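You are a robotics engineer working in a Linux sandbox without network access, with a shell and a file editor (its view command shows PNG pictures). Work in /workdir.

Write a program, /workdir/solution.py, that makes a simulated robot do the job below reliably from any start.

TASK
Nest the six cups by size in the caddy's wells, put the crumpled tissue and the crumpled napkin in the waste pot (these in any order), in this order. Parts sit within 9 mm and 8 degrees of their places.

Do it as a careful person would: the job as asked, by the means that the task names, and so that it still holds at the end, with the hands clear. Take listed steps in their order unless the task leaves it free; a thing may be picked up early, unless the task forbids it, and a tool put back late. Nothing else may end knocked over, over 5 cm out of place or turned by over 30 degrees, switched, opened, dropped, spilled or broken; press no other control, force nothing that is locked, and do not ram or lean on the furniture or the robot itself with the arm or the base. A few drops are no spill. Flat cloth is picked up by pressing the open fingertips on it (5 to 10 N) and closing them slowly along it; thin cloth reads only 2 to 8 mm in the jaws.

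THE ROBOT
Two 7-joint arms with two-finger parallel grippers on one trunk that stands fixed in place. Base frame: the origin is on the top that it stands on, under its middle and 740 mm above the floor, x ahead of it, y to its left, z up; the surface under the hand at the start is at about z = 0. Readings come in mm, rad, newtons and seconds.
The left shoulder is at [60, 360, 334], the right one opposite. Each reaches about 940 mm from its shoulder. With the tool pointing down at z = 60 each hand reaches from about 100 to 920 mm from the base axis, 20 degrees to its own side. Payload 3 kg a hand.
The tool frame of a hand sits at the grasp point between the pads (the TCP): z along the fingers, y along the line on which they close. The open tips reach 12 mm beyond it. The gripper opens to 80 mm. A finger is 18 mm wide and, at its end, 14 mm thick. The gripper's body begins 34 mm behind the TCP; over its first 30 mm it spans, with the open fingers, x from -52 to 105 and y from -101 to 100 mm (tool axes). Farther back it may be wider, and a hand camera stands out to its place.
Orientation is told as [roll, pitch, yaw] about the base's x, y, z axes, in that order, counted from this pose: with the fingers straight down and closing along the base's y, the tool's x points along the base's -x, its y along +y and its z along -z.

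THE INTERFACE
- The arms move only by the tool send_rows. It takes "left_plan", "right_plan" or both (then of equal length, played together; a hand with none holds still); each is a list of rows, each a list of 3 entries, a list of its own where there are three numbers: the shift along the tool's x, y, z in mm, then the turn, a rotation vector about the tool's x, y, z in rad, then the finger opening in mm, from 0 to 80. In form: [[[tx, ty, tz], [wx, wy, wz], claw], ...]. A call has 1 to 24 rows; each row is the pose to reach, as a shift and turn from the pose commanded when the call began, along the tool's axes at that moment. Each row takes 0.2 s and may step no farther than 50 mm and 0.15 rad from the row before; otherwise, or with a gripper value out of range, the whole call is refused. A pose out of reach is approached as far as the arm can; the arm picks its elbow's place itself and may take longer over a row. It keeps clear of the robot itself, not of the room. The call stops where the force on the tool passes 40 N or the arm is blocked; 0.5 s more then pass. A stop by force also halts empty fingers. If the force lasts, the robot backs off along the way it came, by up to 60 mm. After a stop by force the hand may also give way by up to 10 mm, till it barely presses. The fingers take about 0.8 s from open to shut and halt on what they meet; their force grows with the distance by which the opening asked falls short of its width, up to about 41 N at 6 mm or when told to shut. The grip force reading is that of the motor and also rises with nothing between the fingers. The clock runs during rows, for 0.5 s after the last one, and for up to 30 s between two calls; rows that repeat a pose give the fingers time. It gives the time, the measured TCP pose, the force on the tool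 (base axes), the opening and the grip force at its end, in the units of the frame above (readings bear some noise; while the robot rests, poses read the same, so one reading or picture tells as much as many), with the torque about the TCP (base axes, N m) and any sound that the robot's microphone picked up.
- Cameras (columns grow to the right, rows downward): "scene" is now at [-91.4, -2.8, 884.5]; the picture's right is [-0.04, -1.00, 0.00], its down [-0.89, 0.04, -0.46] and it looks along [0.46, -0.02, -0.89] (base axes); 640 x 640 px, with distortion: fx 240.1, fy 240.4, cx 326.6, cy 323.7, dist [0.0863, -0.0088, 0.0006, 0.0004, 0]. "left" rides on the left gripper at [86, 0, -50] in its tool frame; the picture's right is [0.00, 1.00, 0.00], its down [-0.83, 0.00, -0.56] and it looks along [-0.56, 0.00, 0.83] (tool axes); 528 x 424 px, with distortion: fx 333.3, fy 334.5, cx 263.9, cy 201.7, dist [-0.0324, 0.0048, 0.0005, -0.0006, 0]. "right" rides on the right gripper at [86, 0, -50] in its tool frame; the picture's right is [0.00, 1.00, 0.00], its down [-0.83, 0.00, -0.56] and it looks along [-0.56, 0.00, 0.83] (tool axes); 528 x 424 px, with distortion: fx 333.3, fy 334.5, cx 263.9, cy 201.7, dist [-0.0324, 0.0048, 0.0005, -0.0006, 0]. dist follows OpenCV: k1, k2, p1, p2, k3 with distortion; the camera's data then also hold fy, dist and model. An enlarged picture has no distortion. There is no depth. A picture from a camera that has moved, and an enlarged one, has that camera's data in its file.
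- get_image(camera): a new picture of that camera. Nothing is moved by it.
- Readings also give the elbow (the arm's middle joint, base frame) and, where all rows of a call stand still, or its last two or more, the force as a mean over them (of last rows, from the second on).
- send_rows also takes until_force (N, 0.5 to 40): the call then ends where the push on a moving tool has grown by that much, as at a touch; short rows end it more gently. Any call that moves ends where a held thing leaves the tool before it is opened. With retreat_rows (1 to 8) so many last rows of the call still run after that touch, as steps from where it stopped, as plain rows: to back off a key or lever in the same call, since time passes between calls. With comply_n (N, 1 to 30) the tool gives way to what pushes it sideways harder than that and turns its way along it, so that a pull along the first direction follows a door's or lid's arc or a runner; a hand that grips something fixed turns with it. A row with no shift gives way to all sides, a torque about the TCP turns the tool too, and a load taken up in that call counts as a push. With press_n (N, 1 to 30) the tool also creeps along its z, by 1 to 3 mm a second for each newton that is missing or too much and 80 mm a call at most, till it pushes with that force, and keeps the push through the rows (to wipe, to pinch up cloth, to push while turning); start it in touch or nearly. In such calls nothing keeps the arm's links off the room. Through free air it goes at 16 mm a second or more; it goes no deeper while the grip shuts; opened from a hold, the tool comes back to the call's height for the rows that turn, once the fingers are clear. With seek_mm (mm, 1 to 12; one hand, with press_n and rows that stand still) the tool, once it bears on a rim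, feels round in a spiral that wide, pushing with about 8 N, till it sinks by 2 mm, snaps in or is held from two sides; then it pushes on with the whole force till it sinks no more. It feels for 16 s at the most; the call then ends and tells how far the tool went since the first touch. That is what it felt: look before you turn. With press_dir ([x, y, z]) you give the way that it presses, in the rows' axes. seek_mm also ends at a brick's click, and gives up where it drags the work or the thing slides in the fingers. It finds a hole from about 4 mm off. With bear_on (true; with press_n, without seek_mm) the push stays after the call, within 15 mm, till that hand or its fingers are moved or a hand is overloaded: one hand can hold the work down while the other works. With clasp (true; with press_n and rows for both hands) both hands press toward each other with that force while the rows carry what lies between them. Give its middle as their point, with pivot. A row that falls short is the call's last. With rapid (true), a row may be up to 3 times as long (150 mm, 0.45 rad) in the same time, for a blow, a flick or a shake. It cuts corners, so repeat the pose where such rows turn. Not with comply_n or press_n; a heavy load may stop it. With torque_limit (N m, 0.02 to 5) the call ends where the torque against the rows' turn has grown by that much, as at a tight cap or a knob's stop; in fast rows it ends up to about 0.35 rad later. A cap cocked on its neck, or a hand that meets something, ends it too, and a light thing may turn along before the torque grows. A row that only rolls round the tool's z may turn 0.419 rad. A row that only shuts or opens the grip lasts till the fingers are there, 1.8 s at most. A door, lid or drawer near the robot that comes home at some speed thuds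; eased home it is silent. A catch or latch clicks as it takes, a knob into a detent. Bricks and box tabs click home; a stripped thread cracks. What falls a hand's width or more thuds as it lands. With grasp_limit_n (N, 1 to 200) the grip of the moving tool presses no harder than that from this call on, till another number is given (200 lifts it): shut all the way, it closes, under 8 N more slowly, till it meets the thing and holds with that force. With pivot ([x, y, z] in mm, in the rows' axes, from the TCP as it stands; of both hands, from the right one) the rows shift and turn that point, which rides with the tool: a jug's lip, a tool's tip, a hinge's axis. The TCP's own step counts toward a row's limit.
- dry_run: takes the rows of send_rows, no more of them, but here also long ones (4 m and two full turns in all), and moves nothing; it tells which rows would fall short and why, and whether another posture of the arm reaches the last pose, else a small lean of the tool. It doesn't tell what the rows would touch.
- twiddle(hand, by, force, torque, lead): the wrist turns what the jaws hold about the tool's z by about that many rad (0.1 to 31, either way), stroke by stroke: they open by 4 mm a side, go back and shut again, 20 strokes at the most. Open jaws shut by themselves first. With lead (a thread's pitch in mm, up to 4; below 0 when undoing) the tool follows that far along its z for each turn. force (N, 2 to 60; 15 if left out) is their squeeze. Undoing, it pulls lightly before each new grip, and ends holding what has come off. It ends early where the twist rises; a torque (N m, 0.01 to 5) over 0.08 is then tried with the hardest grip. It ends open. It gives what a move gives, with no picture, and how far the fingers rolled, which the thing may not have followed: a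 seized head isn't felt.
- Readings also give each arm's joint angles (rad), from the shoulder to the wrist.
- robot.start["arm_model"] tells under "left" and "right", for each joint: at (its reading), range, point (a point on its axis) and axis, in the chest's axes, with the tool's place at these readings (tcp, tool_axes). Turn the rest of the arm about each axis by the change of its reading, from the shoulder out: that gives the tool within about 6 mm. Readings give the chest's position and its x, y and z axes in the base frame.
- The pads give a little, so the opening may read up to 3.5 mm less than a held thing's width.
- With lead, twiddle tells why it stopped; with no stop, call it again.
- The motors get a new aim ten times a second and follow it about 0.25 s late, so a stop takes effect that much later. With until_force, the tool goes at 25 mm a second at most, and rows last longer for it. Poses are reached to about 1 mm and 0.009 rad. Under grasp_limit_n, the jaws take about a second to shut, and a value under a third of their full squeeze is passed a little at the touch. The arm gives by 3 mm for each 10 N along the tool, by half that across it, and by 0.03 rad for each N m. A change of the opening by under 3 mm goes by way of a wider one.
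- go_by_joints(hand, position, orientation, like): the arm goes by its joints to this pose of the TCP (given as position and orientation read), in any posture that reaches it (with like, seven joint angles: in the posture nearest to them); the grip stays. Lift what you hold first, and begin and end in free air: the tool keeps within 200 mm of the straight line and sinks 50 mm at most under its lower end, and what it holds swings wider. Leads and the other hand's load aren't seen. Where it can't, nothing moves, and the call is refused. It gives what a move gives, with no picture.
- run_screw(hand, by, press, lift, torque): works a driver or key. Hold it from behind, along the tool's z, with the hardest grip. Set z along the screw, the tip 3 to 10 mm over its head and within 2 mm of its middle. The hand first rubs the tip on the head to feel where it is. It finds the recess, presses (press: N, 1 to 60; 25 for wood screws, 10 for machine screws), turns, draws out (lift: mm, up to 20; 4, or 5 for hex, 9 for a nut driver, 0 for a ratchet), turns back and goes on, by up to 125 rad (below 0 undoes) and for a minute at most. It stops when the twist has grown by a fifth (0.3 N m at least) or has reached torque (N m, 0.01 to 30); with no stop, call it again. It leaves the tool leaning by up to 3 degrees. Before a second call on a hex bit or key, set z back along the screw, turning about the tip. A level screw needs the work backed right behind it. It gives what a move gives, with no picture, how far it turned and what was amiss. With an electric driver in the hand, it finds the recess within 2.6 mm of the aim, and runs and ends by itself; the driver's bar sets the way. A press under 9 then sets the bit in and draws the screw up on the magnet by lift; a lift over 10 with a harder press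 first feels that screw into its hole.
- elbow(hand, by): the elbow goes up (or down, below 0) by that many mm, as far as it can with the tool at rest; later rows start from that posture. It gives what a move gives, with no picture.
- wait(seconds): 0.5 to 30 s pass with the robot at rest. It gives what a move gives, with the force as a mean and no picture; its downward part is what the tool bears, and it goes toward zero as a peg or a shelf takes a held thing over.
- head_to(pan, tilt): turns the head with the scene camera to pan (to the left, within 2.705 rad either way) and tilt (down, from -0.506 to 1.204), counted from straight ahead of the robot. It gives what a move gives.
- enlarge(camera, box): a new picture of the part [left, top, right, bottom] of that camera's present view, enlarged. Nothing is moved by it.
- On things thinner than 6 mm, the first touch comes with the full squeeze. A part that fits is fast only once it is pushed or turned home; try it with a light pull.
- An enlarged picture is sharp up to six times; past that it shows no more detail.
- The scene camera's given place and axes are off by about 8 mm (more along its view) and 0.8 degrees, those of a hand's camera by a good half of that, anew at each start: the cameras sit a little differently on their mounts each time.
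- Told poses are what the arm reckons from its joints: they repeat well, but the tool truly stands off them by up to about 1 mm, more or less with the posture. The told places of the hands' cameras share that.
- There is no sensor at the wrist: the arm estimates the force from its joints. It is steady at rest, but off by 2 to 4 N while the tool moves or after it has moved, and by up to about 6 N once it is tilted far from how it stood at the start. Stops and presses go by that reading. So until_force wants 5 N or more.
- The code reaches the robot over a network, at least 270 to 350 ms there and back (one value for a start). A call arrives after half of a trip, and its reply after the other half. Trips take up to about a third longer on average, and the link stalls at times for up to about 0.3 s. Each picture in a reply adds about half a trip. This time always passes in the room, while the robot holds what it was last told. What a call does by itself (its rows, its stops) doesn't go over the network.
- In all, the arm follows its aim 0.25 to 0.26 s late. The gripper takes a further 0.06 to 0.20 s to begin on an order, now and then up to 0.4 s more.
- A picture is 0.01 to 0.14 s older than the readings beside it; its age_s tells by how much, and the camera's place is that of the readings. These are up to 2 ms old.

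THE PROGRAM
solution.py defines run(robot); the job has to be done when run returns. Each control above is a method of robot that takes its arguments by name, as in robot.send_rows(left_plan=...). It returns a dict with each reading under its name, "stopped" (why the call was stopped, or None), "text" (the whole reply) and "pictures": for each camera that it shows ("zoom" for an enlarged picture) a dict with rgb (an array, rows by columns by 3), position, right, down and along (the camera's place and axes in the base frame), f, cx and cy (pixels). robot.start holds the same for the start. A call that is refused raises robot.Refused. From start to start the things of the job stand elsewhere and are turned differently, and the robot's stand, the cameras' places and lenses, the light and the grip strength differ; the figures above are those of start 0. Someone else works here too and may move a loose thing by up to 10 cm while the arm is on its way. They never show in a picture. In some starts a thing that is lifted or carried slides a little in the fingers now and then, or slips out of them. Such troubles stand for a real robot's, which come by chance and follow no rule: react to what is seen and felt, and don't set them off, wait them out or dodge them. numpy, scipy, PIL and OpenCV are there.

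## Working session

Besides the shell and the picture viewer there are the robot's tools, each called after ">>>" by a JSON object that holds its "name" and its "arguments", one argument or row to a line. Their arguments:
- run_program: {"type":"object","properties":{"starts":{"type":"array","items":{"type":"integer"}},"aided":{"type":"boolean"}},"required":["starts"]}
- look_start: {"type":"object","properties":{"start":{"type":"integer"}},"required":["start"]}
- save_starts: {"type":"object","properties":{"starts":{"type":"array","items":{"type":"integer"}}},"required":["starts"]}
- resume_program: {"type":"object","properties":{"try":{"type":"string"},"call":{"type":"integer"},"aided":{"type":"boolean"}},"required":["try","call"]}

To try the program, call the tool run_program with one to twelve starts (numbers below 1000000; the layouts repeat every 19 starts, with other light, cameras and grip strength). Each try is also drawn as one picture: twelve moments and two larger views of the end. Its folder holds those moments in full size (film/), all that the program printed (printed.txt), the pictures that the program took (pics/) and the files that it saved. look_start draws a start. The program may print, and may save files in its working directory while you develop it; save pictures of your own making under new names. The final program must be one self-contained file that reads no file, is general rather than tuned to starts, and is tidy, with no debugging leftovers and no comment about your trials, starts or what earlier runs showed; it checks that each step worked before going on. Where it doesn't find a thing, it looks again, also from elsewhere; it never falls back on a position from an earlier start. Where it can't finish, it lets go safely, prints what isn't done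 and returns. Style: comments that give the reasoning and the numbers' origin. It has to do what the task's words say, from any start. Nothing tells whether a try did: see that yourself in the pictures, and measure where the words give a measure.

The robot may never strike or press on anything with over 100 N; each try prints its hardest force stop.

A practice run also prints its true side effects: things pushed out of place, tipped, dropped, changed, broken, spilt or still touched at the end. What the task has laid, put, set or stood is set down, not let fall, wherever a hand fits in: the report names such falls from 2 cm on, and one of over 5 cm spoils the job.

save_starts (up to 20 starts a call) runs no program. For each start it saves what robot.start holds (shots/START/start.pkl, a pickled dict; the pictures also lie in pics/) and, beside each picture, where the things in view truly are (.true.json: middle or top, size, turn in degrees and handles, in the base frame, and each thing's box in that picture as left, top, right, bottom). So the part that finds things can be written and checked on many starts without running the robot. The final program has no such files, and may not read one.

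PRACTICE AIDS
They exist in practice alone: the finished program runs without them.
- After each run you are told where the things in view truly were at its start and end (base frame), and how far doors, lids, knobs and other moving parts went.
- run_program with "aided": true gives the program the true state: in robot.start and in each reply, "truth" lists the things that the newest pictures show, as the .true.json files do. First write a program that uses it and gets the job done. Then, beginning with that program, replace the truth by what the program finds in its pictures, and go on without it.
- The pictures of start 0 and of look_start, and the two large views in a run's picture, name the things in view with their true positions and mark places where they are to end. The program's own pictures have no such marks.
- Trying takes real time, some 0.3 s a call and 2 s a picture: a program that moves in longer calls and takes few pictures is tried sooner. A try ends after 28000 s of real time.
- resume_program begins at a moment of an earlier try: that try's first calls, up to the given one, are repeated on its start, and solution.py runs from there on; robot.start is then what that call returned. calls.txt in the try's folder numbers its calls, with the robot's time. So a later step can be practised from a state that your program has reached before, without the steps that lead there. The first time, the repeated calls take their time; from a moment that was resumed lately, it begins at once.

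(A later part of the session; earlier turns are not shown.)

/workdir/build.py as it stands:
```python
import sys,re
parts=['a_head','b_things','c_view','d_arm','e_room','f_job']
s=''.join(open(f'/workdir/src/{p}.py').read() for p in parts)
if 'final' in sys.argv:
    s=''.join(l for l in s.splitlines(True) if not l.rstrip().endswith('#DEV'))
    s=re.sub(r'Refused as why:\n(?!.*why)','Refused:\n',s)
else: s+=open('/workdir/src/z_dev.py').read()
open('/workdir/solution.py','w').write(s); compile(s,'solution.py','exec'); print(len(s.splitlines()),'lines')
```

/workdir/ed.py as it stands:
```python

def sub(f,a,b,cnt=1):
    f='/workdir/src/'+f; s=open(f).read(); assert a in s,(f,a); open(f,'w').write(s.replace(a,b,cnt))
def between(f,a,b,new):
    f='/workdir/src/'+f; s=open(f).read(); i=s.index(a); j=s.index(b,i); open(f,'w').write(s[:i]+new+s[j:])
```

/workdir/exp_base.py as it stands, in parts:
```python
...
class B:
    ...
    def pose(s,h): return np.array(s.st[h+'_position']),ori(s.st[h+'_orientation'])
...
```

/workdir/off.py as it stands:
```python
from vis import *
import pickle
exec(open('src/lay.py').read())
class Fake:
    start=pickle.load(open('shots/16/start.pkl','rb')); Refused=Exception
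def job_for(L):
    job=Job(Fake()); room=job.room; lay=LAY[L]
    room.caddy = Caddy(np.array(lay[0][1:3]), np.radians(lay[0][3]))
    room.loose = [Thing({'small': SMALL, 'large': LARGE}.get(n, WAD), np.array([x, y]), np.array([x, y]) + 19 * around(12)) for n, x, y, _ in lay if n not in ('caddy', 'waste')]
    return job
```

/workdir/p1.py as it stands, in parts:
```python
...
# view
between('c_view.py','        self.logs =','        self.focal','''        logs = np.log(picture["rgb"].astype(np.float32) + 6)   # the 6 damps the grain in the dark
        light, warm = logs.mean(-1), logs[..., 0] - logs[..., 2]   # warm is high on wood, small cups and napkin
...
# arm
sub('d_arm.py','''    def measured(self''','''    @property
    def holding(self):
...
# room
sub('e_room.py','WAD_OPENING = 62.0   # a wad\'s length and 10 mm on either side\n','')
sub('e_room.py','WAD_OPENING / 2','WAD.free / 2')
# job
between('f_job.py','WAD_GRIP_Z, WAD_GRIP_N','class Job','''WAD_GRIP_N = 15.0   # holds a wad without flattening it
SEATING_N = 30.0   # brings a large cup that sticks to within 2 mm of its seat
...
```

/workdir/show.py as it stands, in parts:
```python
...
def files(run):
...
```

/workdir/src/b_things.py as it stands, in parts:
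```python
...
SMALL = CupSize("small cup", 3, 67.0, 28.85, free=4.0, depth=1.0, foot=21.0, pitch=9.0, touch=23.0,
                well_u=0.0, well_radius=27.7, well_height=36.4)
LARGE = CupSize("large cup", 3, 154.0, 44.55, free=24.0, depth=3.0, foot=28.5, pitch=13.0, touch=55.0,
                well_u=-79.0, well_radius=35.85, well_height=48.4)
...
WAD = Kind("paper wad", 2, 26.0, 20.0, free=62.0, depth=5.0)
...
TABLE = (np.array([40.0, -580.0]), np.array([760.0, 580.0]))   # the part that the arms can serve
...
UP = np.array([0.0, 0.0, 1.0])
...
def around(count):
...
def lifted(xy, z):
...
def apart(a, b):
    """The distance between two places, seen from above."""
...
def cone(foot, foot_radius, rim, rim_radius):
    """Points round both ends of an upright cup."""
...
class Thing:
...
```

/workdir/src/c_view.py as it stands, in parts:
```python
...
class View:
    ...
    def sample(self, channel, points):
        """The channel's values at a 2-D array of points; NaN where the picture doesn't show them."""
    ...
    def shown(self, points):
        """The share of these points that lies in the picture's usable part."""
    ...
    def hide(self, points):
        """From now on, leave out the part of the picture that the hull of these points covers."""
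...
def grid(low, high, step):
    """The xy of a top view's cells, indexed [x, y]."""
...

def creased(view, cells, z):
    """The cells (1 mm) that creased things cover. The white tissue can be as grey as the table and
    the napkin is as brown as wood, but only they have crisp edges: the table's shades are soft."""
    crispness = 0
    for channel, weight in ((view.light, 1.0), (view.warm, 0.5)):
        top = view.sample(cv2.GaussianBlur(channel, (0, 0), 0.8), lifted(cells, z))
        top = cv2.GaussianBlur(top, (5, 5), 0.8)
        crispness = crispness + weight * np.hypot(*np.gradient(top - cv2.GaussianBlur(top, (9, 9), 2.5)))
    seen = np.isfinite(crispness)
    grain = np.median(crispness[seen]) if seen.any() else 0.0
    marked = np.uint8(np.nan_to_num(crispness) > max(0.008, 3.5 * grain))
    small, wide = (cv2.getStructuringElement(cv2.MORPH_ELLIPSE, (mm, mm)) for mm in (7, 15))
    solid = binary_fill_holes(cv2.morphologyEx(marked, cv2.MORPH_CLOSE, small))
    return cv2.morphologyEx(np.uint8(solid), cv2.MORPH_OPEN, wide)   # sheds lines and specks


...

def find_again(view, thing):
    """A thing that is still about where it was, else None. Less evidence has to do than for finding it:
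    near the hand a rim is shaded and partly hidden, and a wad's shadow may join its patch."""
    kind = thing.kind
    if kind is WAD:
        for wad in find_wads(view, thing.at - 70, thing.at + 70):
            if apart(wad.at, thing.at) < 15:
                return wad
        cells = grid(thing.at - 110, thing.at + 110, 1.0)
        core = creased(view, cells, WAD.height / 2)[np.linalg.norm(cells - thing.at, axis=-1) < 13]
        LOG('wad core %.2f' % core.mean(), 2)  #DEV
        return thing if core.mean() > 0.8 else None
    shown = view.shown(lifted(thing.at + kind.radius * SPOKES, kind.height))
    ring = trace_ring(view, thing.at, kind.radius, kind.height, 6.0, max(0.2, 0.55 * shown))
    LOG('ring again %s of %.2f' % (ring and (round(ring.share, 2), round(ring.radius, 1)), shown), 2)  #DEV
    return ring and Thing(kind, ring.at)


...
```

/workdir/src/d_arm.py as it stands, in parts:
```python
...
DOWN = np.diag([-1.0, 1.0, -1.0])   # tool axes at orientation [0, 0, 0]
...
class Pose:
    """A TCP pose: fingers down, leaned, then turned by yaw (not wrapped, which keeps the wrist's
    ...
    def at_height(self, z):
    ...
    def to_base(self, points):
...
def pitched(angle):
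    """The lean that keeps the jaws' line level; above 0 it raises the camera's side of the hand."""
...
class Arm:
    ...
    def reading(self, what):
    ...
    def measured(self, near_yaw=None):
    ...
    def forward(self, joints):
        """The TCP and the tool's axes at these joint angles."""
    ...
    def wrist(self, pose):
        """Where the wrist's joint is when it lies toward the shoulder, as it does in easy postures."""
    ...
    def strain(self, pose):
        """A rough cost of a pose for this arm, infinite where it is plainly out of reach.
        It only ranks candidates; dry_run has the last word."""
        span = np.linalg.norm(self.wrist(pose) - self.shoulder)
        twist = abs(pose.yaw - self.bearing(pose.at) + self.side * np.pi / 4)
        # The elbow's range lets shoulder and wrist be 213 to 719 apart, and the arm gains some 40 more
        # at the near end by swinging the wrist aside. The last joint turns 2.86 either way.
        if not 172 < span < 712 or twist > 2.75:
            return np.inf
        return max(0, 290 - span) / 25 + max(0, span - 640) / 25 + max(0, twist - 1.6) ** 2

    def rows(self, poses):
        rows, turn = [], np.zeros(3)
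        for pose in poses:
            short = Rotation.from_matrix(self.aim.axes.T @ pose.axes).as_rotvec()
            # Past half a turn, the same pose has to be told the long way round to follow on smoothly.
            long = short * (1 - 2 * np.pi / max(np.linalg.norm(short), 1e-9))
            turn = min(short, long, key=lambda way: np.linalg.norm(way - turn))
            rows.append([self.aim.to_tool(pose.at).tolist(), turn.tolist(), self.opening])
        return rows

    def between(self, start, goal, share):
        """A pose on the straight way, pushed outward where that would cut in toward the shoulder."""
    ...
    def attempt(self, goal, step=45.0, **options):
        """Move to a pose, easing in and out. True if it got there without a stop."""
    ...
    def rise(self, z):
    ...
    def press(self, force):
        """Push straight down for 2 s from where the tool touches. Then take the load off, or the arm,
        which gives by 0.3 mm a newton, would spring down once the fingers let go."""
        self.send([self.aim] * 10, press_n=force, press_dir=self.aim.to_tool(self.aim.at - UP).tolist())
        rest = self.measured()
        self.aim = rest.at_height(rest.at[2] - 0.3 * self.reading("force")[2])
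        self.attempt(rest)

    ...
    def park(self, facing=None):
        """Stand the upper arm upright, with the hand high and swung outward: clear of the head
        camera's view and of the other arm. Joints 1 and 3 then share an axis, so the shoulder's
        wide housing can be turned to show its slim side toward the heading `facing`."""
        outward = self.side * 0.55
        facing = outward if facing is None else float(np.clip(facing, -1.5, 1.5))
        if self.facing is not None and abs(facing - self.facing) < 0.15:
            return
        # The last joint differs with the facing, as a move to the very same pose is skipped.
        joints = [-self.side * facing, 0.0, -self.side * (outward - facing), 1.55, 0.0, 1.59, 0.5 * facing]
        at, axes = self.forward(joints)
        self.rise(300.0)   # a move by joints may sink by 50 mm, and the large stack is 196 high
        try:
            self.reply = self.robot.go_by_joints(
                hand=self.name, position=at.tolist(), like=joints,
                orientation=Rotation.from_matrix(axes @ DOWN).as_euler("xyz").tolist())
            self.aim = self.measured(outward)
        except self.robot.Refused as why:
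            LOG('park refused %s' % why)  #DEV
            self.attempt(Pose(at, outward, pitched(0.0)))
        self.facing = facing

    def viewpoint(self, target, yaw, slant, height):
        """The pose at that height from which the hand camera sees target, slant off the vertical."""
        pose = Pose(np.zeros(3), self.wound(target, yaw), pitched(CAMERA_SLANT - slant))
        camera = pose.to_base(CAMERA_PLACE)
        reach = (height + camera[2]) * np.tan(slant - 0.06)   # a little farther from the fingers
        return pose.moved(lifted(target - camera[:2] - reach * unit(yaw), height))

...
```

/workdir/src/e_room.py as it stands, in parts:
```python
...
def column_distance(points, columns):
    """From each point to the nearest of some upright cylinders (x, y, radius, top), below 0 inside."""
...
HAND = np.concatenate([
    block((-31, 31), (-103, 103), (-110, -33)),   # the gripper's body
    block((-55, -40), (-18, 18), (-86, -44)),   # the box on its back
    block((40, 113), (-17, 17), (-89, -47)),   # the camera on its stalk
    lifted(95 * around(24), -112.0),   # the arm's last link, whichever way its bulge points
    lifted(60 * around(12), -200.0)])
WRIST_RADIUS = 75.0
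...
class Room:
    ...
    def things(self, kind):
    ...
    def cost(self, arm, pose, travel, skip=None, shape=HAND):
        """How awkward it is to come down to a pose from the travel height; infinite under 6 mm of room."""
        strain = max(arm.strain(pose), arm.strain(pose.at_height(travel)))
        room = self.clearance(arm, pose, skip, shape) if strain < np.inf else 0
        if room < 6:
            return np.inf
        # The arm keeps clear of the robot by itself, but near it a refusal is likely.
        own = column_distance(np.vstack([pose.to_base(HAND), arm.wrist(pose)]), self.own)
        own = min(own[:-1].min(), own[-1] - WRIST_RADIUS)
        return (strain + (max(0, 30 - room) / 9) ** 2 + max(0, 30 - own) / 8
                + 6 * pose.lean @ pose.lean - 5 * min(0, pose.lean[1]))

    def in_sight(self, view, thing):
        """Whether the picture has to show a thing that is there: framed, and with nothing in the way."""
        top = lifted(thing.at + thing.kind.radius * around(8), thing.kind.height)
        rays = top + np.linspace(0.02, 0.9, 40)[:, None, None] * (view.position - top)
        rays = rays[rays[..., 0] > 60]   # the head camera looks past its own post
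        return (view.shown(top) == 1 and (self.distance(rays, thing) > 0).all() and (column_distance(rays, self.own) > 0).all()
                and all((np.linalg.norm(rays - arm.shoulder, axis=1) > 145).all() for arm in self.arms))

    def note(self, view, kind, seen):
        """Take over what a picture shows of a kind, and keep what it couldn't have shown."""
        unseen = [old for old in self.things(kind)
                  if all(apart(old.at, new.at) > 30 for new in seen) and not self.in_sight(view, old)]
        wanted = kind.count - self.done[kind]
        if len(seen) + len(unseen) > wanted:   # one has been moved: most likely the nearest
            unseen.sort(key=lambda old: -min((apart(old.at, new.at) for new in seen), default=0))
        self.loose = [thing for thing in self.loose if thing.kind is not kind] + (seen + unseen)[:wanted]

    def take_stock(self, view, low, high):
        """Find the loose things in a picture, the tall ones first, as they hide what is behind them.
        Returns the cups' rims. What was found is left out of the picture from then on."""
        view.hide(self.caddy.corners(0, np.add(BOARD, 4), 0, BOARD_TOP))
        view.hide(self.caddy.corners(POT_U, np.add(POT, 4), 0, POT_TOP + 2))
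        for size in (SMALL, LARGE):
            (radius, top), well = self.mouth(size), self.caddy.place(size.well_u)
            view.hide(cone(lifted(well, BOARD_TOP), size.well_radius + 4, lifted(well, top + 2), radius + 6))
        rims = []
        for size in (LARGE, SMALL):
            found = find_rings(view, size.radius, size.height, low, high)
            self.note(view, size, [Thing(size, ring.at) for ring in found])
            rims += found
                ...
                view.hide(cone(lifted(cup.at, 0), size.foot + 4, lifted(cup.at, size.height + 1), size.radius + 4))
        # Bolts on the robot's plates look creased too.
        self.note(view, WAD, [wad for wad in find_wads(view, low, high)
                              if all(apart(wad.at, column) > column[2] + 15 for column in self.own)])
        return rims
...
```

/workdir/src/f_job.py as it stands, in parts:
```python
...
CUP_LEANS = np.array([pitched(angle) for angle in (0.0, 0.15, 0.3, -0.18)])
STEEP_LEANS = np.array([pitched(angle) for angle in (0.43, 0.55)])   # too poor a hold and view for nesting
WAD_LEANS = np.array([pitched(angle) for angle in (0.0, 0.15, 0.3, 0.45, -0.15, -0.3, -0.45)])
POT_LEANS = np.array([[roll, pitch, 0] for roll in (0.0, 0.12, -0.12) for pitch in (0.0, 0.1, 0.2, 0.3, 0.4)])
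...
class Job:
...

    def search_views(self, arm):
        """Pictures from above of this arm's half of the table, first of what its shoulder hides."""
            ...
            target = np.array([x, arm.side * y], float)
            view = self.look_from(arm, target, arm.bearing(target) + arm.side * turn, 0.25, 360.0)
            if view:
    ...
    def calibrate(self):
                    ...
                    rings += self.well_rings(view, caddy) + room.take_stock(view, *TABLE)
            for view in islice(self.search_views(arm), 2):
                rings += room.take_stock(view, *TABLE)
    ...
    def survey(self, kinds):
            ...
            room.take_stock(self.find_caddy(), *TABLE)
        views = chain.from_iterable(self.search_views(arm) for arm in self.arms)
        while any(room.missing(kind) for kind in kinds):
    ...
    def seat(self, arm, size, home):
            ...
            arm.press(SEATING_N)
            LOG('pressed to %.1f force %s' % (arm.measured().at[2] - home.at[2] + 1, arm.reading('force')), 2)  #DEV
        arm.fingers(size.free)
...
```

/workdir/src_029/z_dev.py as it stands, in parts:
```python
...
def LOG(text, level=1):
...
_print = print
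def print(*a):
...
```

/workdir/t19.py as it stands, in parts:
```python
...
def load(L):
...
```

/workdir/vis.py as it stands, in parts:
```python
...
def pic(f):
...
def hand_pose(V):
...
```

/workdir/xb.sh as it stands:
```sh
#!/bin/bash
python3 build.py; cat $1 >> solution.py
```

View /workdir/m.png

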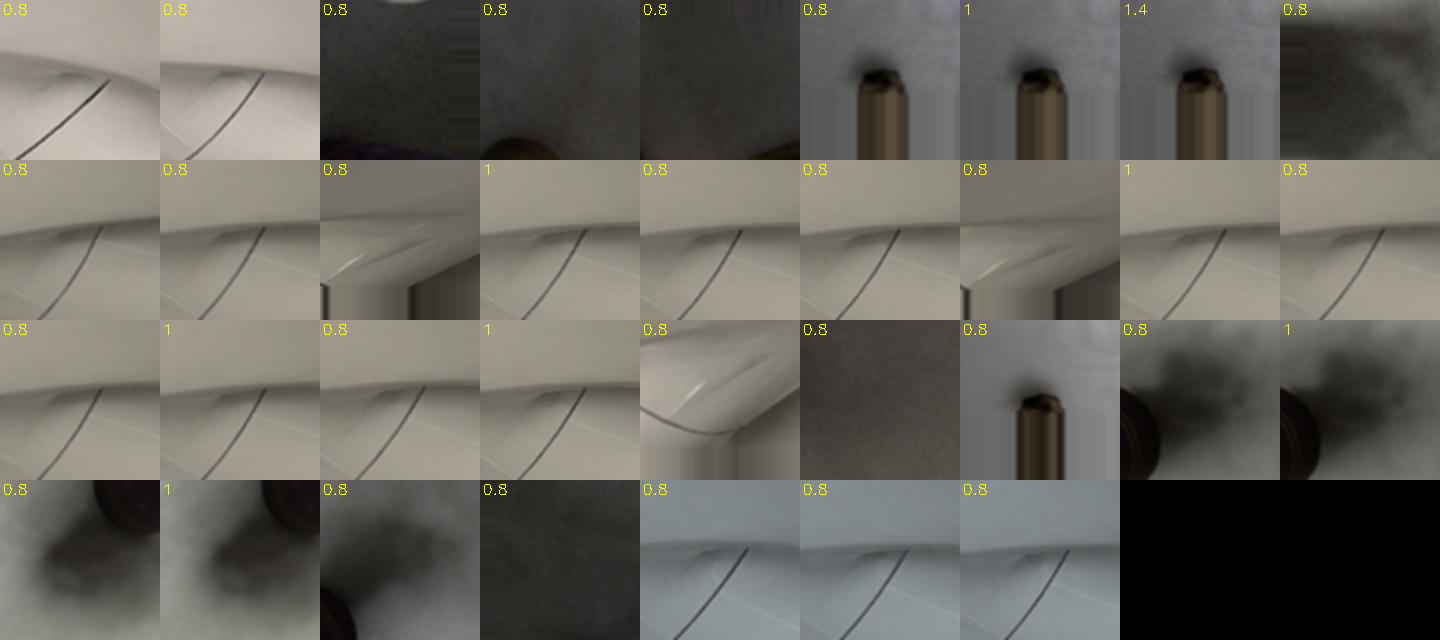

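```bash
cd /workdir && grep -h -B1 -A1 "pressed" runs/031_*/log.txt | cut -c1-120; cat > p2.py <<'E'
from ed import *
between('d_arm.py','        # The last joint differs','    def viewpoint','''        # The last joint differs with the facing, as a move to the very same pose is skipped.
        joints = [-self.side * facing, 0.0, -self.side * (outward - facing), 1.55, 0.0, 1.59, 0.5 * facing]
        at, axes = self.forward(joints)
        if self.facing is None:
            # Most of the way goes in a straight line: by joints the hand would swing out as far as the wall.
            self.rise(250.0)   # the large stack is 196 high
            self.attempt(Pose(at - 60 * UP, outward, pitched(0.0)))
        with suppress(self.robot.Refused):
            self.reply = self.robot.go_by_joints(
                hand=self.name, position=at.tolist(), like=joints,
                orientation=Rotation.from_matrix(axes @ DOWN).as_euler("xyz").tolist())
            self.aim = self.measured(outward)
        if apart(self.aim.at, at) > 20: LOG('park failed %s' % self.name)  #DEV
        self.facing = facing if apart(self.aim.at, at) < 20 else None

''')
between('d_arm.py','        # The elbow\'s range lets','    def rows','''        # The elbow's range lets shoulder and wrist be 213 to 719 apart, and the arm gains some 25 more
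        # at the near end by swinging the wrist aside. The last joint turns 2.86 either way.
        if not 175 < span < 712 or twist > 2.75:
            return np.inf
        return max(0, 290 - span) / 25 + max(0, 195 - span) / 3 + max(0, span - 640) / 25 + max(0, twist - 1.6) ** 2

''')
between('e_room.py','        # The arm keeps clear of the robot by itself','    def in_sight','''        # The arm keeps clear of the robot by itself, but near it a refusal is likely. Dry runs put the
        # limit for the wrist and the last link at about 210 from the other arm's upright axis.
        own = column_distance(np.vstack([pose.to_base(HAND), arm.wrist(pose)]), self.own)
        own = min(own[:-1].min(), own[-1] - WRIST_RADIUS)
        across = min(apart(point, other.shoulder) for other in self.arms if other is not arm
                     for point in (arm.wrist(pose), pose.at - 112 * pose.axes[:, 2]))
        leaning = 6 * pose.lean @ pose.lean - 5 * min(0, pose.lean[1]) + 30 * max(0, pose.lean[1] - 0.55)
        return strain + leaning + (max(0, 30 - room) / 9) ** 2 + max(0, 30 - own) / 8 + (max(0, 255 - across) / 14) ** 2

''')
sub('e_room.py','''        rays = rays[rays[..., 0] > 60]   # the head camera looks past its own post
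''','''        rays = rays[rays[..., 0] > 20]   # the head camera looks past its own post
''')
sub('e_room.py','axis=1) > 145).all()','axis=1) > 175).all()')
between('e_room.py','    def note(','        wanted =','''    def note(self, view, kind, seen):
        """Take over what a picture shows of a kind, and keep what it couldn't have shown.
        From afar the tissue is easily missed, so a wad is kept in any case."""
        unseen = [old for old in self.things(kind) if all(apart(old.at, new.at) > 30 for new in seen)
                  and (kind is WAD or not self.in_sight(view, old))]
''')
sub('e_room.py','''        # Bolts on the robot's plates look creased too.
''','''        # The seams on the robot's shoulders and the bolts on its plates look creased too.
        for arm in self.arms:
            view.hide(cone(arm.shoulder - 60 * UP, 80.0, arm.shoulder + 60 * UP, 80.0))
''')
between('c_view.py','def creased','def find_again','''def creased(view, cells):
    """The cells (1 mm) that creased things cover: surely, and perhaps. The white tissue can be as grey as
    the table and the napkin is as brown as wood, but only they have crisp edges: the table's shades are soft."""
    crispness = 0
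    for channel, weight in ((view.light, 1.0), (view.warm, 0.5)):
        top = view.sample(cv2.GaussianBlur(channel, (0, 0), 0.8), lifted(cells, WAD.height / 2))
        top = cv2.GaussianBlur(top, (5, 5), 0.8)
        crispness = crispness + weight * np.hypot(*np.gradient(top - cv2.GaussianBlur(top, (9, 9), 2.5)))
    seen = np.isfinite(crispness)
    least = max(0.008, 3.5 * np.median(crispness[seen]) if seen.any() else 0.0)   # well over the grain
    small, wide = (cv2.getStructuringElement(cv2.MORPH_ELLIPSE, (mm, mm)) for mm in (7, 15))
    for share in (1.0, 0.8):
        marked = np.uint8(np.nan_to_num(crispness) > share * least)
        solid = binary_fill_holes(cv2.morphologyEx(marked, cv2.MORPH_CLOSE, small))
        yield cv2.morphologyEx(np.uint8(solid), cv2.MORPH_OPEN, wide)   # sheds lines and specks


def find_wads(view, low, high):
    """Compact, creased patches of a wad's size: 35 by 41 mm, and up to 14 more with blur and slant."""
    cells = grid(low - 40, high + 40, 1.0)
    wads = []
    for patches in creased(view, cells):
        for line in cv2.findContours(patches, cv2.RETR_EXTERNAL, cv2.CHAIN_APPROX_NONE)[0]:
            outline = cells[line[:, 0, 1], line[:, 0, 0]]
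            at, widths = (outline.min(0) + outline.max(0)) / 2, np.ptp(outline @ around(24).T, axis=0)
            if (widths.min() > 27 and widths.max() < 64 and cv2.contourArea(line) > 0.62 * widths.min() * widths.max()
                    and all(apart(at, wad.at) > 25 for wad in wads)):
                wads.append(Thing(WAD, at, outline))
    return [wad for wad in wads if (TABLE[0] < wad.at).all() and (wad.at < TABLE[1]).all()]


''')
sub('c_view.py','core = creased(view, cells, WAD.height / 2)[','core = next(creased(view, cells))[')
sub('f_job.py','(0.43, 0.55)','(0.43, 0.55, 0.65)')
sub('f_job.py','(0.0, 0.15, 0.3, 0.45, -0.15','(0.0, 0.15, 0.3, 0.45, 0.6, -0.15')
sub('f_job.py','def search_views(self, arm):','def search_views(self, arm, height):')
sub('f_job.py','turn, 0.25, 360.0)','turn, 0.25, height)')
sub('f_job.py','islice(self.search_views(arm), 2)','islice(self.search_views(arm, 360.0), 2)')
sub('f_job.py','views = chain.from_iterable(self.search_views(arm) for arm in self.arms)','views = chain.from_iterable(self.search_views(arm, height) for height in (360.0, 260.0) for arm in self.arms)')
sub('d_arm.py','''        rest = self.measured()
''','''        rest = self.measured()
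        LOG('under load z %.1f force %s' % (rest.at[2], self.reading("force")))  #DEV
''')
sub('f_job.py',"LOG('pressed to %.1f force %s' % (arm.measured().at[2] - home.at[2] + 1,","LOG('pressed z %.1f to %.1f force %s' % (arm.measured().at[2], arm.measured().at[2] - home.at[2] + 1,")
E
python3 p2.py; python3 build.py; python3 lint.py; sed -n '/def in_sight/,/def note/p' src/e_room.py
```

```text
 443.3 #250 seated short 9.4 force [-0.4 -0.1  1.4]
 447.1 #252 pressed to 6.1 force [-0.4 -0.6  4.6]
 450.6 #255 stack off [-0.3 -0.5] rim over [31.1 18.1  5.1]
--
 425.6 #244 seated short 5.8 force [-0.6 -2.  -1.9]
 429.6 #246 pressed to 1.6 force [ 1.1 -1.3  5.9]
 433.1 #249 stack off [1.  1.2] rim over [ 15.7   2.7 -10.3]
--
 482.3 #273 seated short 5.5 force [1.7 2.  2.2]
 486.2 #275 pressed to 4.9 force [3.3 2.4 0.7]
 489.8 #278 stack off [-0.1 -0.5] rim over [26.9 13.9  0.9]
--
 457.7 #269 seated short 5.8 force [-0.3 -2.   0. ]
 461.5 #271 pressed to 3.7 force [ 0.5 -0.9  9.6]
 464.9 #274 stack off [-2.4 -1.5] rim over [29.9 16.9  3.9]
1440 lines
undefined set()
unused ['__getattr__']
attrs set()
longest 257
    def in_sight(self, view, thing):
        """Whether the picture has to show a thing that is there: framed, and with nothing in the way."""
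        top = lifted(thing.at + thing.kind.radius * around(8), thing.kind.height)
        rays = top + np.linspace(0.02, 0.9, 40)[:, None, None] * (view.position - top)
        rays = rays[rays[..., 0] > 20]   # the head camera looks past its own post
        return (view.shown(top) == 1 and (self.distance(rays, thing) > 0).all() and (column_distance(rays, self.own) > 0).all()
                and all((np.linalg.norm(rays - arm.shoulder, axis=1) > 175).all() for arm in self.arms))

    def note(self, view, kind, seen):
```

```bash
cd /workdir && python3 - <<'E'
from ed import *
sub('e_room.py','rays[..., 0] > 20]','rays[..., 0] > 60]')
import pickle
P=pickle.load(open('/workdir/runs/031_start100/pics.pkl','rb'))
for p in P:
    if p['n']>244:
        L=sorted((o['centre'][2],o.get('tilt')) for o in p['truth'] or [] if 'large' in o['name'])
        if L: print(p['n'],p['tags'][1:3],L)
E
grep "stack off" runs/031_start100/log.txt | tail -3
```

```text
246 ['see_hold', 'nest'] [(92.0, 0), (108.0, 0), (285.0, 0)]
248 ['see_hold', 'nest'] [(92.0, 0), (108.0, 0), (270.0, 0)]
255 ['hand_view', 'seat'] [(92.0, 0), (108.0, 0), (123.0, 0)]
258 ['find_caddy', 'survey'] [(92.0, 0), (108.0, 0), (123.0, 0)]
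259 ['find_caddy', 'survey'] [(92.0, 0), (108.0, 0), (123.0, 0)]
273 ['hand_view', 'confirm'] [(92.0, 0), (108.0, 0), (123.0, 0)]
285 ['hand_view', 'confirm'] [(92.0, 0), (108.0, 0), (123.0, 0)]
292 ['hand_view', 'refind_caddy'] [(92.0, 0), (108.0, 0), (123.0, 0)]
298 ['bin', 'move'] [(92.0, 0), (108.0, 0), (123.0, 0)]
300 ['hand_view', 'bin'] [(92.0, 0), (108.0, 0), (123.0, 0)]
307 ['leave_in_pot', 'bin'] [(92.0, 0), (108.0, 0), (123.0, 0)]
311 ['find_caddy', 'survey'] [(92.0, 0), (108.0, 0), (123.0, 0)]
312 ['find_caddy', 'survey'] [(92.0, 0), (108.0, 0), (123.0, 0)]
329 ['hand_view', 'confirm'] [(92.0, 0), (108.0, 0), (123.0, 0)]
337 ['hand_view', 'confirm'] [(92.0, 0), (108.0, 0), (123.0, 0)]
343 ['hand_view', 'refind_caddy'] [(92.0, 0), (106.0, 0), (115.0, 0)]
346 ['bin', 'move'] [(92.0, 0), (106.0, 0), (115.0, 0)]
348 ['hand_view', 'bin'] [(92.0, 0), (106.0, 0), (115.0, 0)]
354 ['leave_in_pot', 'bin'] [(92.0, 0), (106.0, 0), (115.0, 0)]
358 ['find_caddy', 'work'] [(92.0, 0), (106.0, 0), (115.0, 0)]
359 ['find_caddy', 'work'] [(92.0, 0), (106.0, 0), (115.0, 0)]
362 ['hand_view', 'look_from'] [(92.0, 0), (106.0, 0), (115.0, 0)]
365 ['hand_view', 'look_from'] [(92.0, 0), (106.0, 0), (115.0, 0)]
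 450.6 #255 stack off [-0.3 -0.5] rim over [31.1 18.1  5.1]
 614.1 #362 stack off [0.9 2.1] rim over [20.1 11.1  2.1]
 616.7 #365 stack off [0.9 0.7] rim over [23.8 10.8 -2.2]
```

```bash
cd /workdir && sed -n '/^ 532.1/,/^ 591/p' runs/031_start100/log.txt | grep -v "score\| dry " | cut -c1-200; sed -n 329,344p runs/031_start100/calls.txt | paste -s; cat > t33.py <<'E'
from off import *
import show
P=show.files('runs/031_start100'); job=job_for(5); room=job.room; room.loose=[]; room.done[SMALL]=room.done[LARGE]=3
for n in (329,337,343):
    V=pic(P[n]['file']); at,ax=hand_pose(V); print(n,V.camera,at.round(),ax[:,2].round(2),ax[:,0].round(2))
E
python3 t33.py; ls runs/031_start100/film; python3 show.py 031_start100 3 329 337 343
```

```text
 532.1 #307 pot change [4454, 3471, 2243, 1069]
 541.4 #312 survey caddy [186. -82.] -176 err (([-0.,  0.]), (-0.0)) p[ 208 -266]e2
 547.3 #325 plan right paper wad at [ 208. -266.] cost 29.6 pick yaw 3.14 lean -0.45 room 14 place yaw 3.21 lean [0.  0.3] z 57 room 10 refusals 11 spot None
 561.7 #329 seen paper wad [ 212.5 -266.5] err [ 2.5 -0.5]
 561.7 #334 plan right paper wad at [ 212. -266.] cost 27.7 pick yaw 3.14 lean -0.45 room 14 place yaw 3.21 lean [0.  0.3] z 57 room 10 refusals 4 spot None
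 570.1 #337 wad core 1.00
 570.1 #337 seen paper wad [ 212.5 -266.5] err [ 2.5 -0.5]
 576.6 #340 wad gap 31.5
 582.0 #344 plan right paper wad at [ 212. -266.] cost 13.0 pick yaw 3.21 lean 0.30 room 130 place yaw 3.21 lean [0.  0.3] z 57 room 10 refusals 0 spot None
 587.0 #348 pot edge 12 points, [1.62 1.98]
 591.5 #350 short right goal [116.3 -86.8  57. ] now [117.2 -86.7  65.5]: stopped in row 5 (right hand): the force on the tool changed by as much as was asked; the commanded pose now lies on the row's
329 562.0 s get_image	330 563.1 s dry_run	331 563.4 s dry_run	332 563.8 s dry_run	333 564.1 s dry_run	334 564.4 s dry_run	335 566.2 s send_rows	336 570.1 s send_rows	337 570.5 s get_image	338 571.7 s send_rows	339 573.8 s send_rows	340 576.6 s send_rows	341 579.4 s send_rows	342 582.0 s send_rows	343 582.4 s get_image	344 583.1 s dry_run
329 right [ 318. -266.  250.] [-0.44  0.   -0.9 ] [ 0.9  -0.   -0.44]
337 right [ 213. -267.   52.] [-0.43 -0.   -0.9 ] [ 0.9  -0.   -0.43]
343 right [112. -87. 250.] [ 0.29  0.02 -0.96] [0.95 0.07 0.29]
00_0s.png
01_28s.png
02_62s.png
03_84s.png
04_117s.png
05_152s.png
06_202s.png
07_251s.png
08_315s.png
09_396s.png
10_525s.png
11_621s.png
['runs/031_start100/pics/373_right.png', 'runs/031_start100/pics/381_right.png', 'runs/031_start100/pics/387_right.png']
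```

View /workdir/m.png

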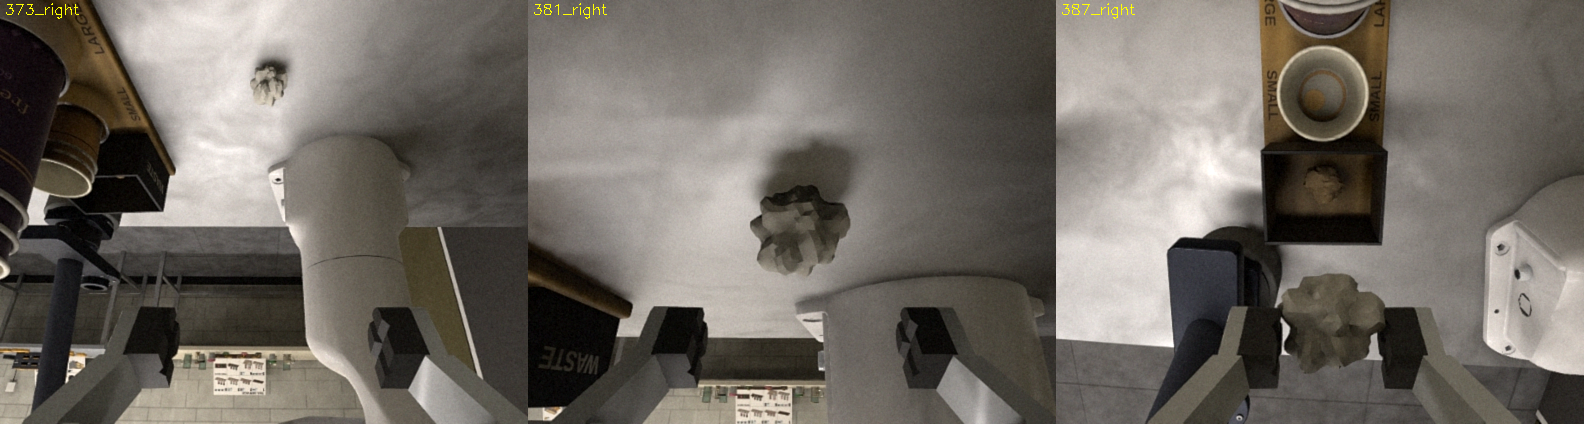

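```bash
cd /workdir && cat > x5.py <<'E'


def run(robot):
    s = robot.start
    _pk.dump({k: v for k, v in s.items() if k != 'pictures'}, open('s.pkl', 'wb'))
    arm = Arm(robot, "right")
    def links():
        turn, shift, out = np.eye(3), arm.chest, []
        for angle, at, point, axis in zip(arm.reading("joint angles"), arm.model["at"], arm.model["point"], arm.model["axis"]):
            place = turn @ point + shift; out.append(place.round())
            turn = turn @ Rotation.from_rotvec((angle - at) * np.array(axis)).as_matrix()
            shift = place - turn @ point
        _print(arm.reading("position"), arm.reading("joint angles"), arm.reading("force"), 'elbow', out[3], 'wrist', out[5], out[6], 'model', arm.wrist(arm.measured(3.14)).round())
    links()
    robot.get_image(camera="scene"); robot.enlarge(camera="scene", box=[280, 280, 520, 520])
    arm.aim = arm.measured(3.14); arm.opening = 62.0
    for z in (52, 100, 150, 250):
        arm.attempt(arm.aim.at_height(z)); links()
E
./xb.sh x5.py
```

```text
1440 lines
```

>>> {"name": "resume_program", "arguments": {
  "try": "031_start100",
  "call": 339,
  "aided": true
}}

```text
start 100: the program ran to its end; ended at 581 s after 6 calls; force stops 0; side effects: none; picture: runs/034_start100/film.png
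truly, at the start (base frame, mm): cup caddy middle [186.0, -82.0, 35.0], turned -176.0 degrees; small used cup middle [110.0, -220.0, 34.0], turned 123.0 degrees; small used cup middle [388.0, -30.0, 34.0], turned -132.0 degrees; small used cup middle [459.0, -134.0, 34.0], turned 111.0 degrees; large used cup middle [294.0, 131.0, 78.0], turned -64.0 degrees; large used cup middle [484.0, 158.0, 78.0], turned 151.0 degrees; large used cup middle [354.0, -257.0, 78.0], turned 164.0 degrees; crumpled tissue middle [210.0, -266.0, 14.0], turned 164.0 degrees; waste pot top [105.0, -87.0, 14.0], turned -176.0 degrees; crumpled napkin middle [215.0, 268.0, 12.0], turned 54.0 degrees
truly, at the end (base frame, mm): cup caddy middle [186.0, -82.0, 35.0], turned -176.0 degrees; small used cup middle [186.0, -80.0, 67.0], turned -117.0 degrees; small used cup middle [186.0, -80.0, 48.0], turned -134.0 degrees; small used cup middle [186.0, -80.0, 57.0], turned 118.0 degrees; large used cup middle [265.0, -76.0, 115.0], turned -65.0 degrees; large used cup middle [265.0, -76.0, 92.0], turned 154.0 degrees; large used cup middle [265.0, -76.0, 107.0], turned 169.0 degrees; crumpled tissue middle [210.0, -266.0, 14.0], turned 164.0 degrees; waste pot top [105.0, -87.0, 14.0], turned -176.0 degrees; crumpled napkin middle [109.0, -87.0, 26.0], turned 53.0 degrees
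[ 213.1 -265.9   21.8] [-1.157 -0.597  1.997  2.953  1.293  0.909 -3.643] [-1.1 -0.7  0.2] elbow [  46. -141.  576.] wrist [ 234. -224.  242.] [ 257. -266.  112.] model [ 229. -294.  244.]
[ 212.1 -266.2   51.2] [-0.916 -0.525  1.707  3.012  1.138  0.918 -3.534] [-0.2 -0.9 -0.5] elbow [  22. -177.  602.] wrist [ 229. -233.  273.] [ 256. -266.  141.] model [ 228. -296.  274.]
[ 212.1 -266.6   99.7] [-0.63  -0.937  1.445  3.033  1.152  1.36  -3.553] [ 0.  -0.5 -0.7] elbow [ -93. -147.  530.] wrist [ 230. -231.  321.] [ 256. -266.  190.] model [ 228. -298.  322.]
[ 212.4 -266.7  150.2] [-0.543 -1.136  1.239  3.028  1.009  1.592 -3.534] [-0.1 -0.9 -0.5] elbow [-135. -151.  492.] wrist [ 230. -233.  372.] [ 256. -267.  240.] model [ 230. -301.  372.]
[ 212.  -266.4  249.5] [-0.511 -1.265  0.88   2.922  0.688  1.836 -3.489] [-0.8 -2.1 -1.7] elbow [-158. -165.  479.] wrist [ 228. -236.  472.] [ 256. -266.  339.] model [ 233. -308.  470.]
```

```bash
cd /workdir; ls; wc -l src/*.py; cat build.py; cat src/a_head.py src/b_things.py
```

```text
build.py
dev.py
ds.py
e1.py
e2.py
e3.py
e4.py
e5.py
e6.py
e7.py
e8.py
e9.py
ed.py
exp_base.py
geo.py
lg.sh
lint.py
log.txt
m.png
m2.png
mont.py
obs.pkl
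off.py
p1.py
p2.py
pics
runs
shots
show.py
solution.py
src
src_029
start0
t1.py
t10.py
t11.py
t12.py
t13.py
t14.py
t15.py
t16.py
t17.py
t18.py
t19.py
t2.py
t20.py
t21.py
t22.py
t23.py
t24.py
t25.py
t26.py
t27.py
t28.py
t29.py
t3.py
t30.py
t31.pkl
t31.py
t32.py
t33.py
t4.py
t5.py
t6.py
t7.py
t8.py
t9.py
vis.py
x1.py
x2.py
x3.py
x4.py
x5.py
x_plan.py
xb.sh
   24 src/a_head.py
  111 src/b_things.py
  331 src/c_view.py
  244 src/d_arm.py
  145 src/e_room.py
  539 src/f_job.py
    1 src/lay.py
   46 src/z_dev.py
 1441 total
import sys,re
parts=['a_head','b_things','c_view','d_arm','e_room','f_job']
s=''.join(open(f'/workdir/src/{p}.py').read() for p in parts)
if 'final' in sys.argv:
    s=''.join(l for l in s.splitlines(True) if not l.rstrip().endswith('#DEV'))
    s=re.sub(r'Refused as why:\n(?!.*why)','Refused:\n',s)
else: s+=open('/workdir/src/z_dev.py').read()
open('/workdir/solution.py','w').write(s); compile(s,'solution.py','exec'); print(len(s.splitlines()),'lines')
"""Nest the six cups by size in the caddy's wells, then put the two paper wads in its waste pot.

Each thing is handled in one round: survey the table with the head camera, choose an arm and hand
poses that are clear and in reach, look again with the hand camera from close by, pick, carry, set
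down by touch, and check the result in a picture.

A large cup (93 mm) is wider than the jaws (80 mm), and a finger outside a cup would land on the
rim of the cup below it. So cups are held from inside, on the backs of the spread fingers.
The small cups go first, because the large stack would leave the hand no room over the small well.

Lengths are in mm and angles in rad, in the base frame unless noted.
"""
import re
from contextlib import suppress
from dataclasses import dataclass, replace
from functools import cached_property
from itertools import chain, islice, product

import cv2
import numpy as np
from scipy.ndimage import binary_fill_holes, gaussian_filter1d
from scipy.optimize import least_squares
from scipy.spatial.transform import Rotation


# ---------------------------------------------------------------------------------------------
# The things. Their sizes are measured in pictures; their places are found anew each time.
# ---------------------------------------------------------------------------------------------


@dataclass(frozen=True)
class Kind:
    name: str
    count: int
    height: float   # of a cup: to the middle of its rim's 3 mm bead
    radius: float   # of a cup: that of the bead's middle
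    free: float   # finger gap for coming and going, with 8 mm or more to spare all round
    depth: float   # TCP under the top when taking hold


@dataclass(frozen=True)
class CupSize(Kind):
    foot: float   # radius of the bottom
    pitch: float   # from rim to rim in a nested stack
    touch: float   # finger gap at which the fingers' backs meet the wall
    well_u: float   # its well's place along the caddy
    well_radius: float
    well_height: float


# In a cup, 6 mm more depth would bring the fingers' slanted part onto the rim.
SMALL = CupSize("small cup", 3, 67.0, 28.85, free=4.0, depth=1.0, foot=21.0, pitch=9.0, touch=23.0,
                well_u=0.0, well_radius=27.7, well_height=36.4)
LARGE = CupSize("large cup", 3, 154.0, 44.55, free=24.0, depth=3.0, foot=28.5, pitch=13.0, touch=55.0,
                well_u=-79.0, well_radius=35.85, well_height=48.4)
# The tissue and the napkin are handled alike. The fingertips reach 4 mm under their widest part.
WAD = Kind("paper wad", 2, 26.0, 20.0, free=62.0, depth=5.0)
ORDER = (SMALL, LARGE, WAD)

# The caddy's frame: u along the board toward the pot, v across, the origin in the board's middle.
BOARD, BOARD_TOP = (125.0, 56.0), 14.0   # half length and half width; the floor of wells and pot
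POT, POT_U, POT_TOP, POT_WALL = (40.0, 49.5), 81.0, 69.0, 4.5   # outer half sizes
TABLE = (np.array([40.0, -580.0]), np.array([760.0, 580.0]))   # the part that the arms can serve
MIDDLE = np.array([450.0, 0.0])   # both arms reach it with ease
UP = np.array([0.0, 0.0, 1.0])


class Setback(Exception):
    """A step didn't work out. The table is then surveyed again and the round begins anew."""


def wrap(angle):
    return (angle + np.pi) % (2 * np.pi) - np.pi


def turn_z(angle):
    c, s = np.cos(angle), np.sin(angle)
    return np.array([[c, -s, 0], [s, c, 0], [0, 0, 1.0]])


def unit(angle):
    return np.stack([np.cos(angle), np.sin(angle)], -1)


def around(count):
    return unit(np.arange(count) * 2 * np.pi / count)


def lifted(xy, z):
    xy = np.asarray(xy, float)
    return np.concatenate([xy, np.broadcast_to(z, xy.shape[:-1])[..., None]], -1)


def apart(a, b):
    """The distance between two places, seen from above."""
    return float(np.hypot(a[0] - b[0], a[1] - b[1]))


def box_distance(local, half):
    """The distance to a box about the origin, below 0 inside it."""
    over = abs(local) - half
    return np.linalg.norm(np.maximum(over, 0), axis=-1) + np.minimum(over.max(-1), 0)


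def cone(foot, foot_radius, rim, rim_radius):
    """Points round both ends of an upright cup."""
    flat = lifted(around(24), 0.0)
    return np.concatenate([foot + foot_radius * flat, rim + rim_radius * flat])


@dataclass(eq=False)
class Thing:
    kind: Kind
    at: np.ndarray
    outline: np.ndarray = None   # of a wad, seen from above

    def width(self, heading):
        return float(np.ptp(self.outline @ unit(heading)))


@dataclass
class Caddy:
    at: np.ndarray
    yaw: float

    def place(self, u, v=0.0):
        return self.at + u * unit(self.yaw) + v * unit(self.yaw + np.pi / 2)

    def local(self, xy):
        return (xy - self.at) @ turn_z(self.yaw)[:2, :2]

    def corners(self, u, half, *heights):
        return np.array([[*self.place(u + a * half[0], b * half[1]), z]
                         for a in (-1, 1) for b in (-1, 1) for z in heights])
```

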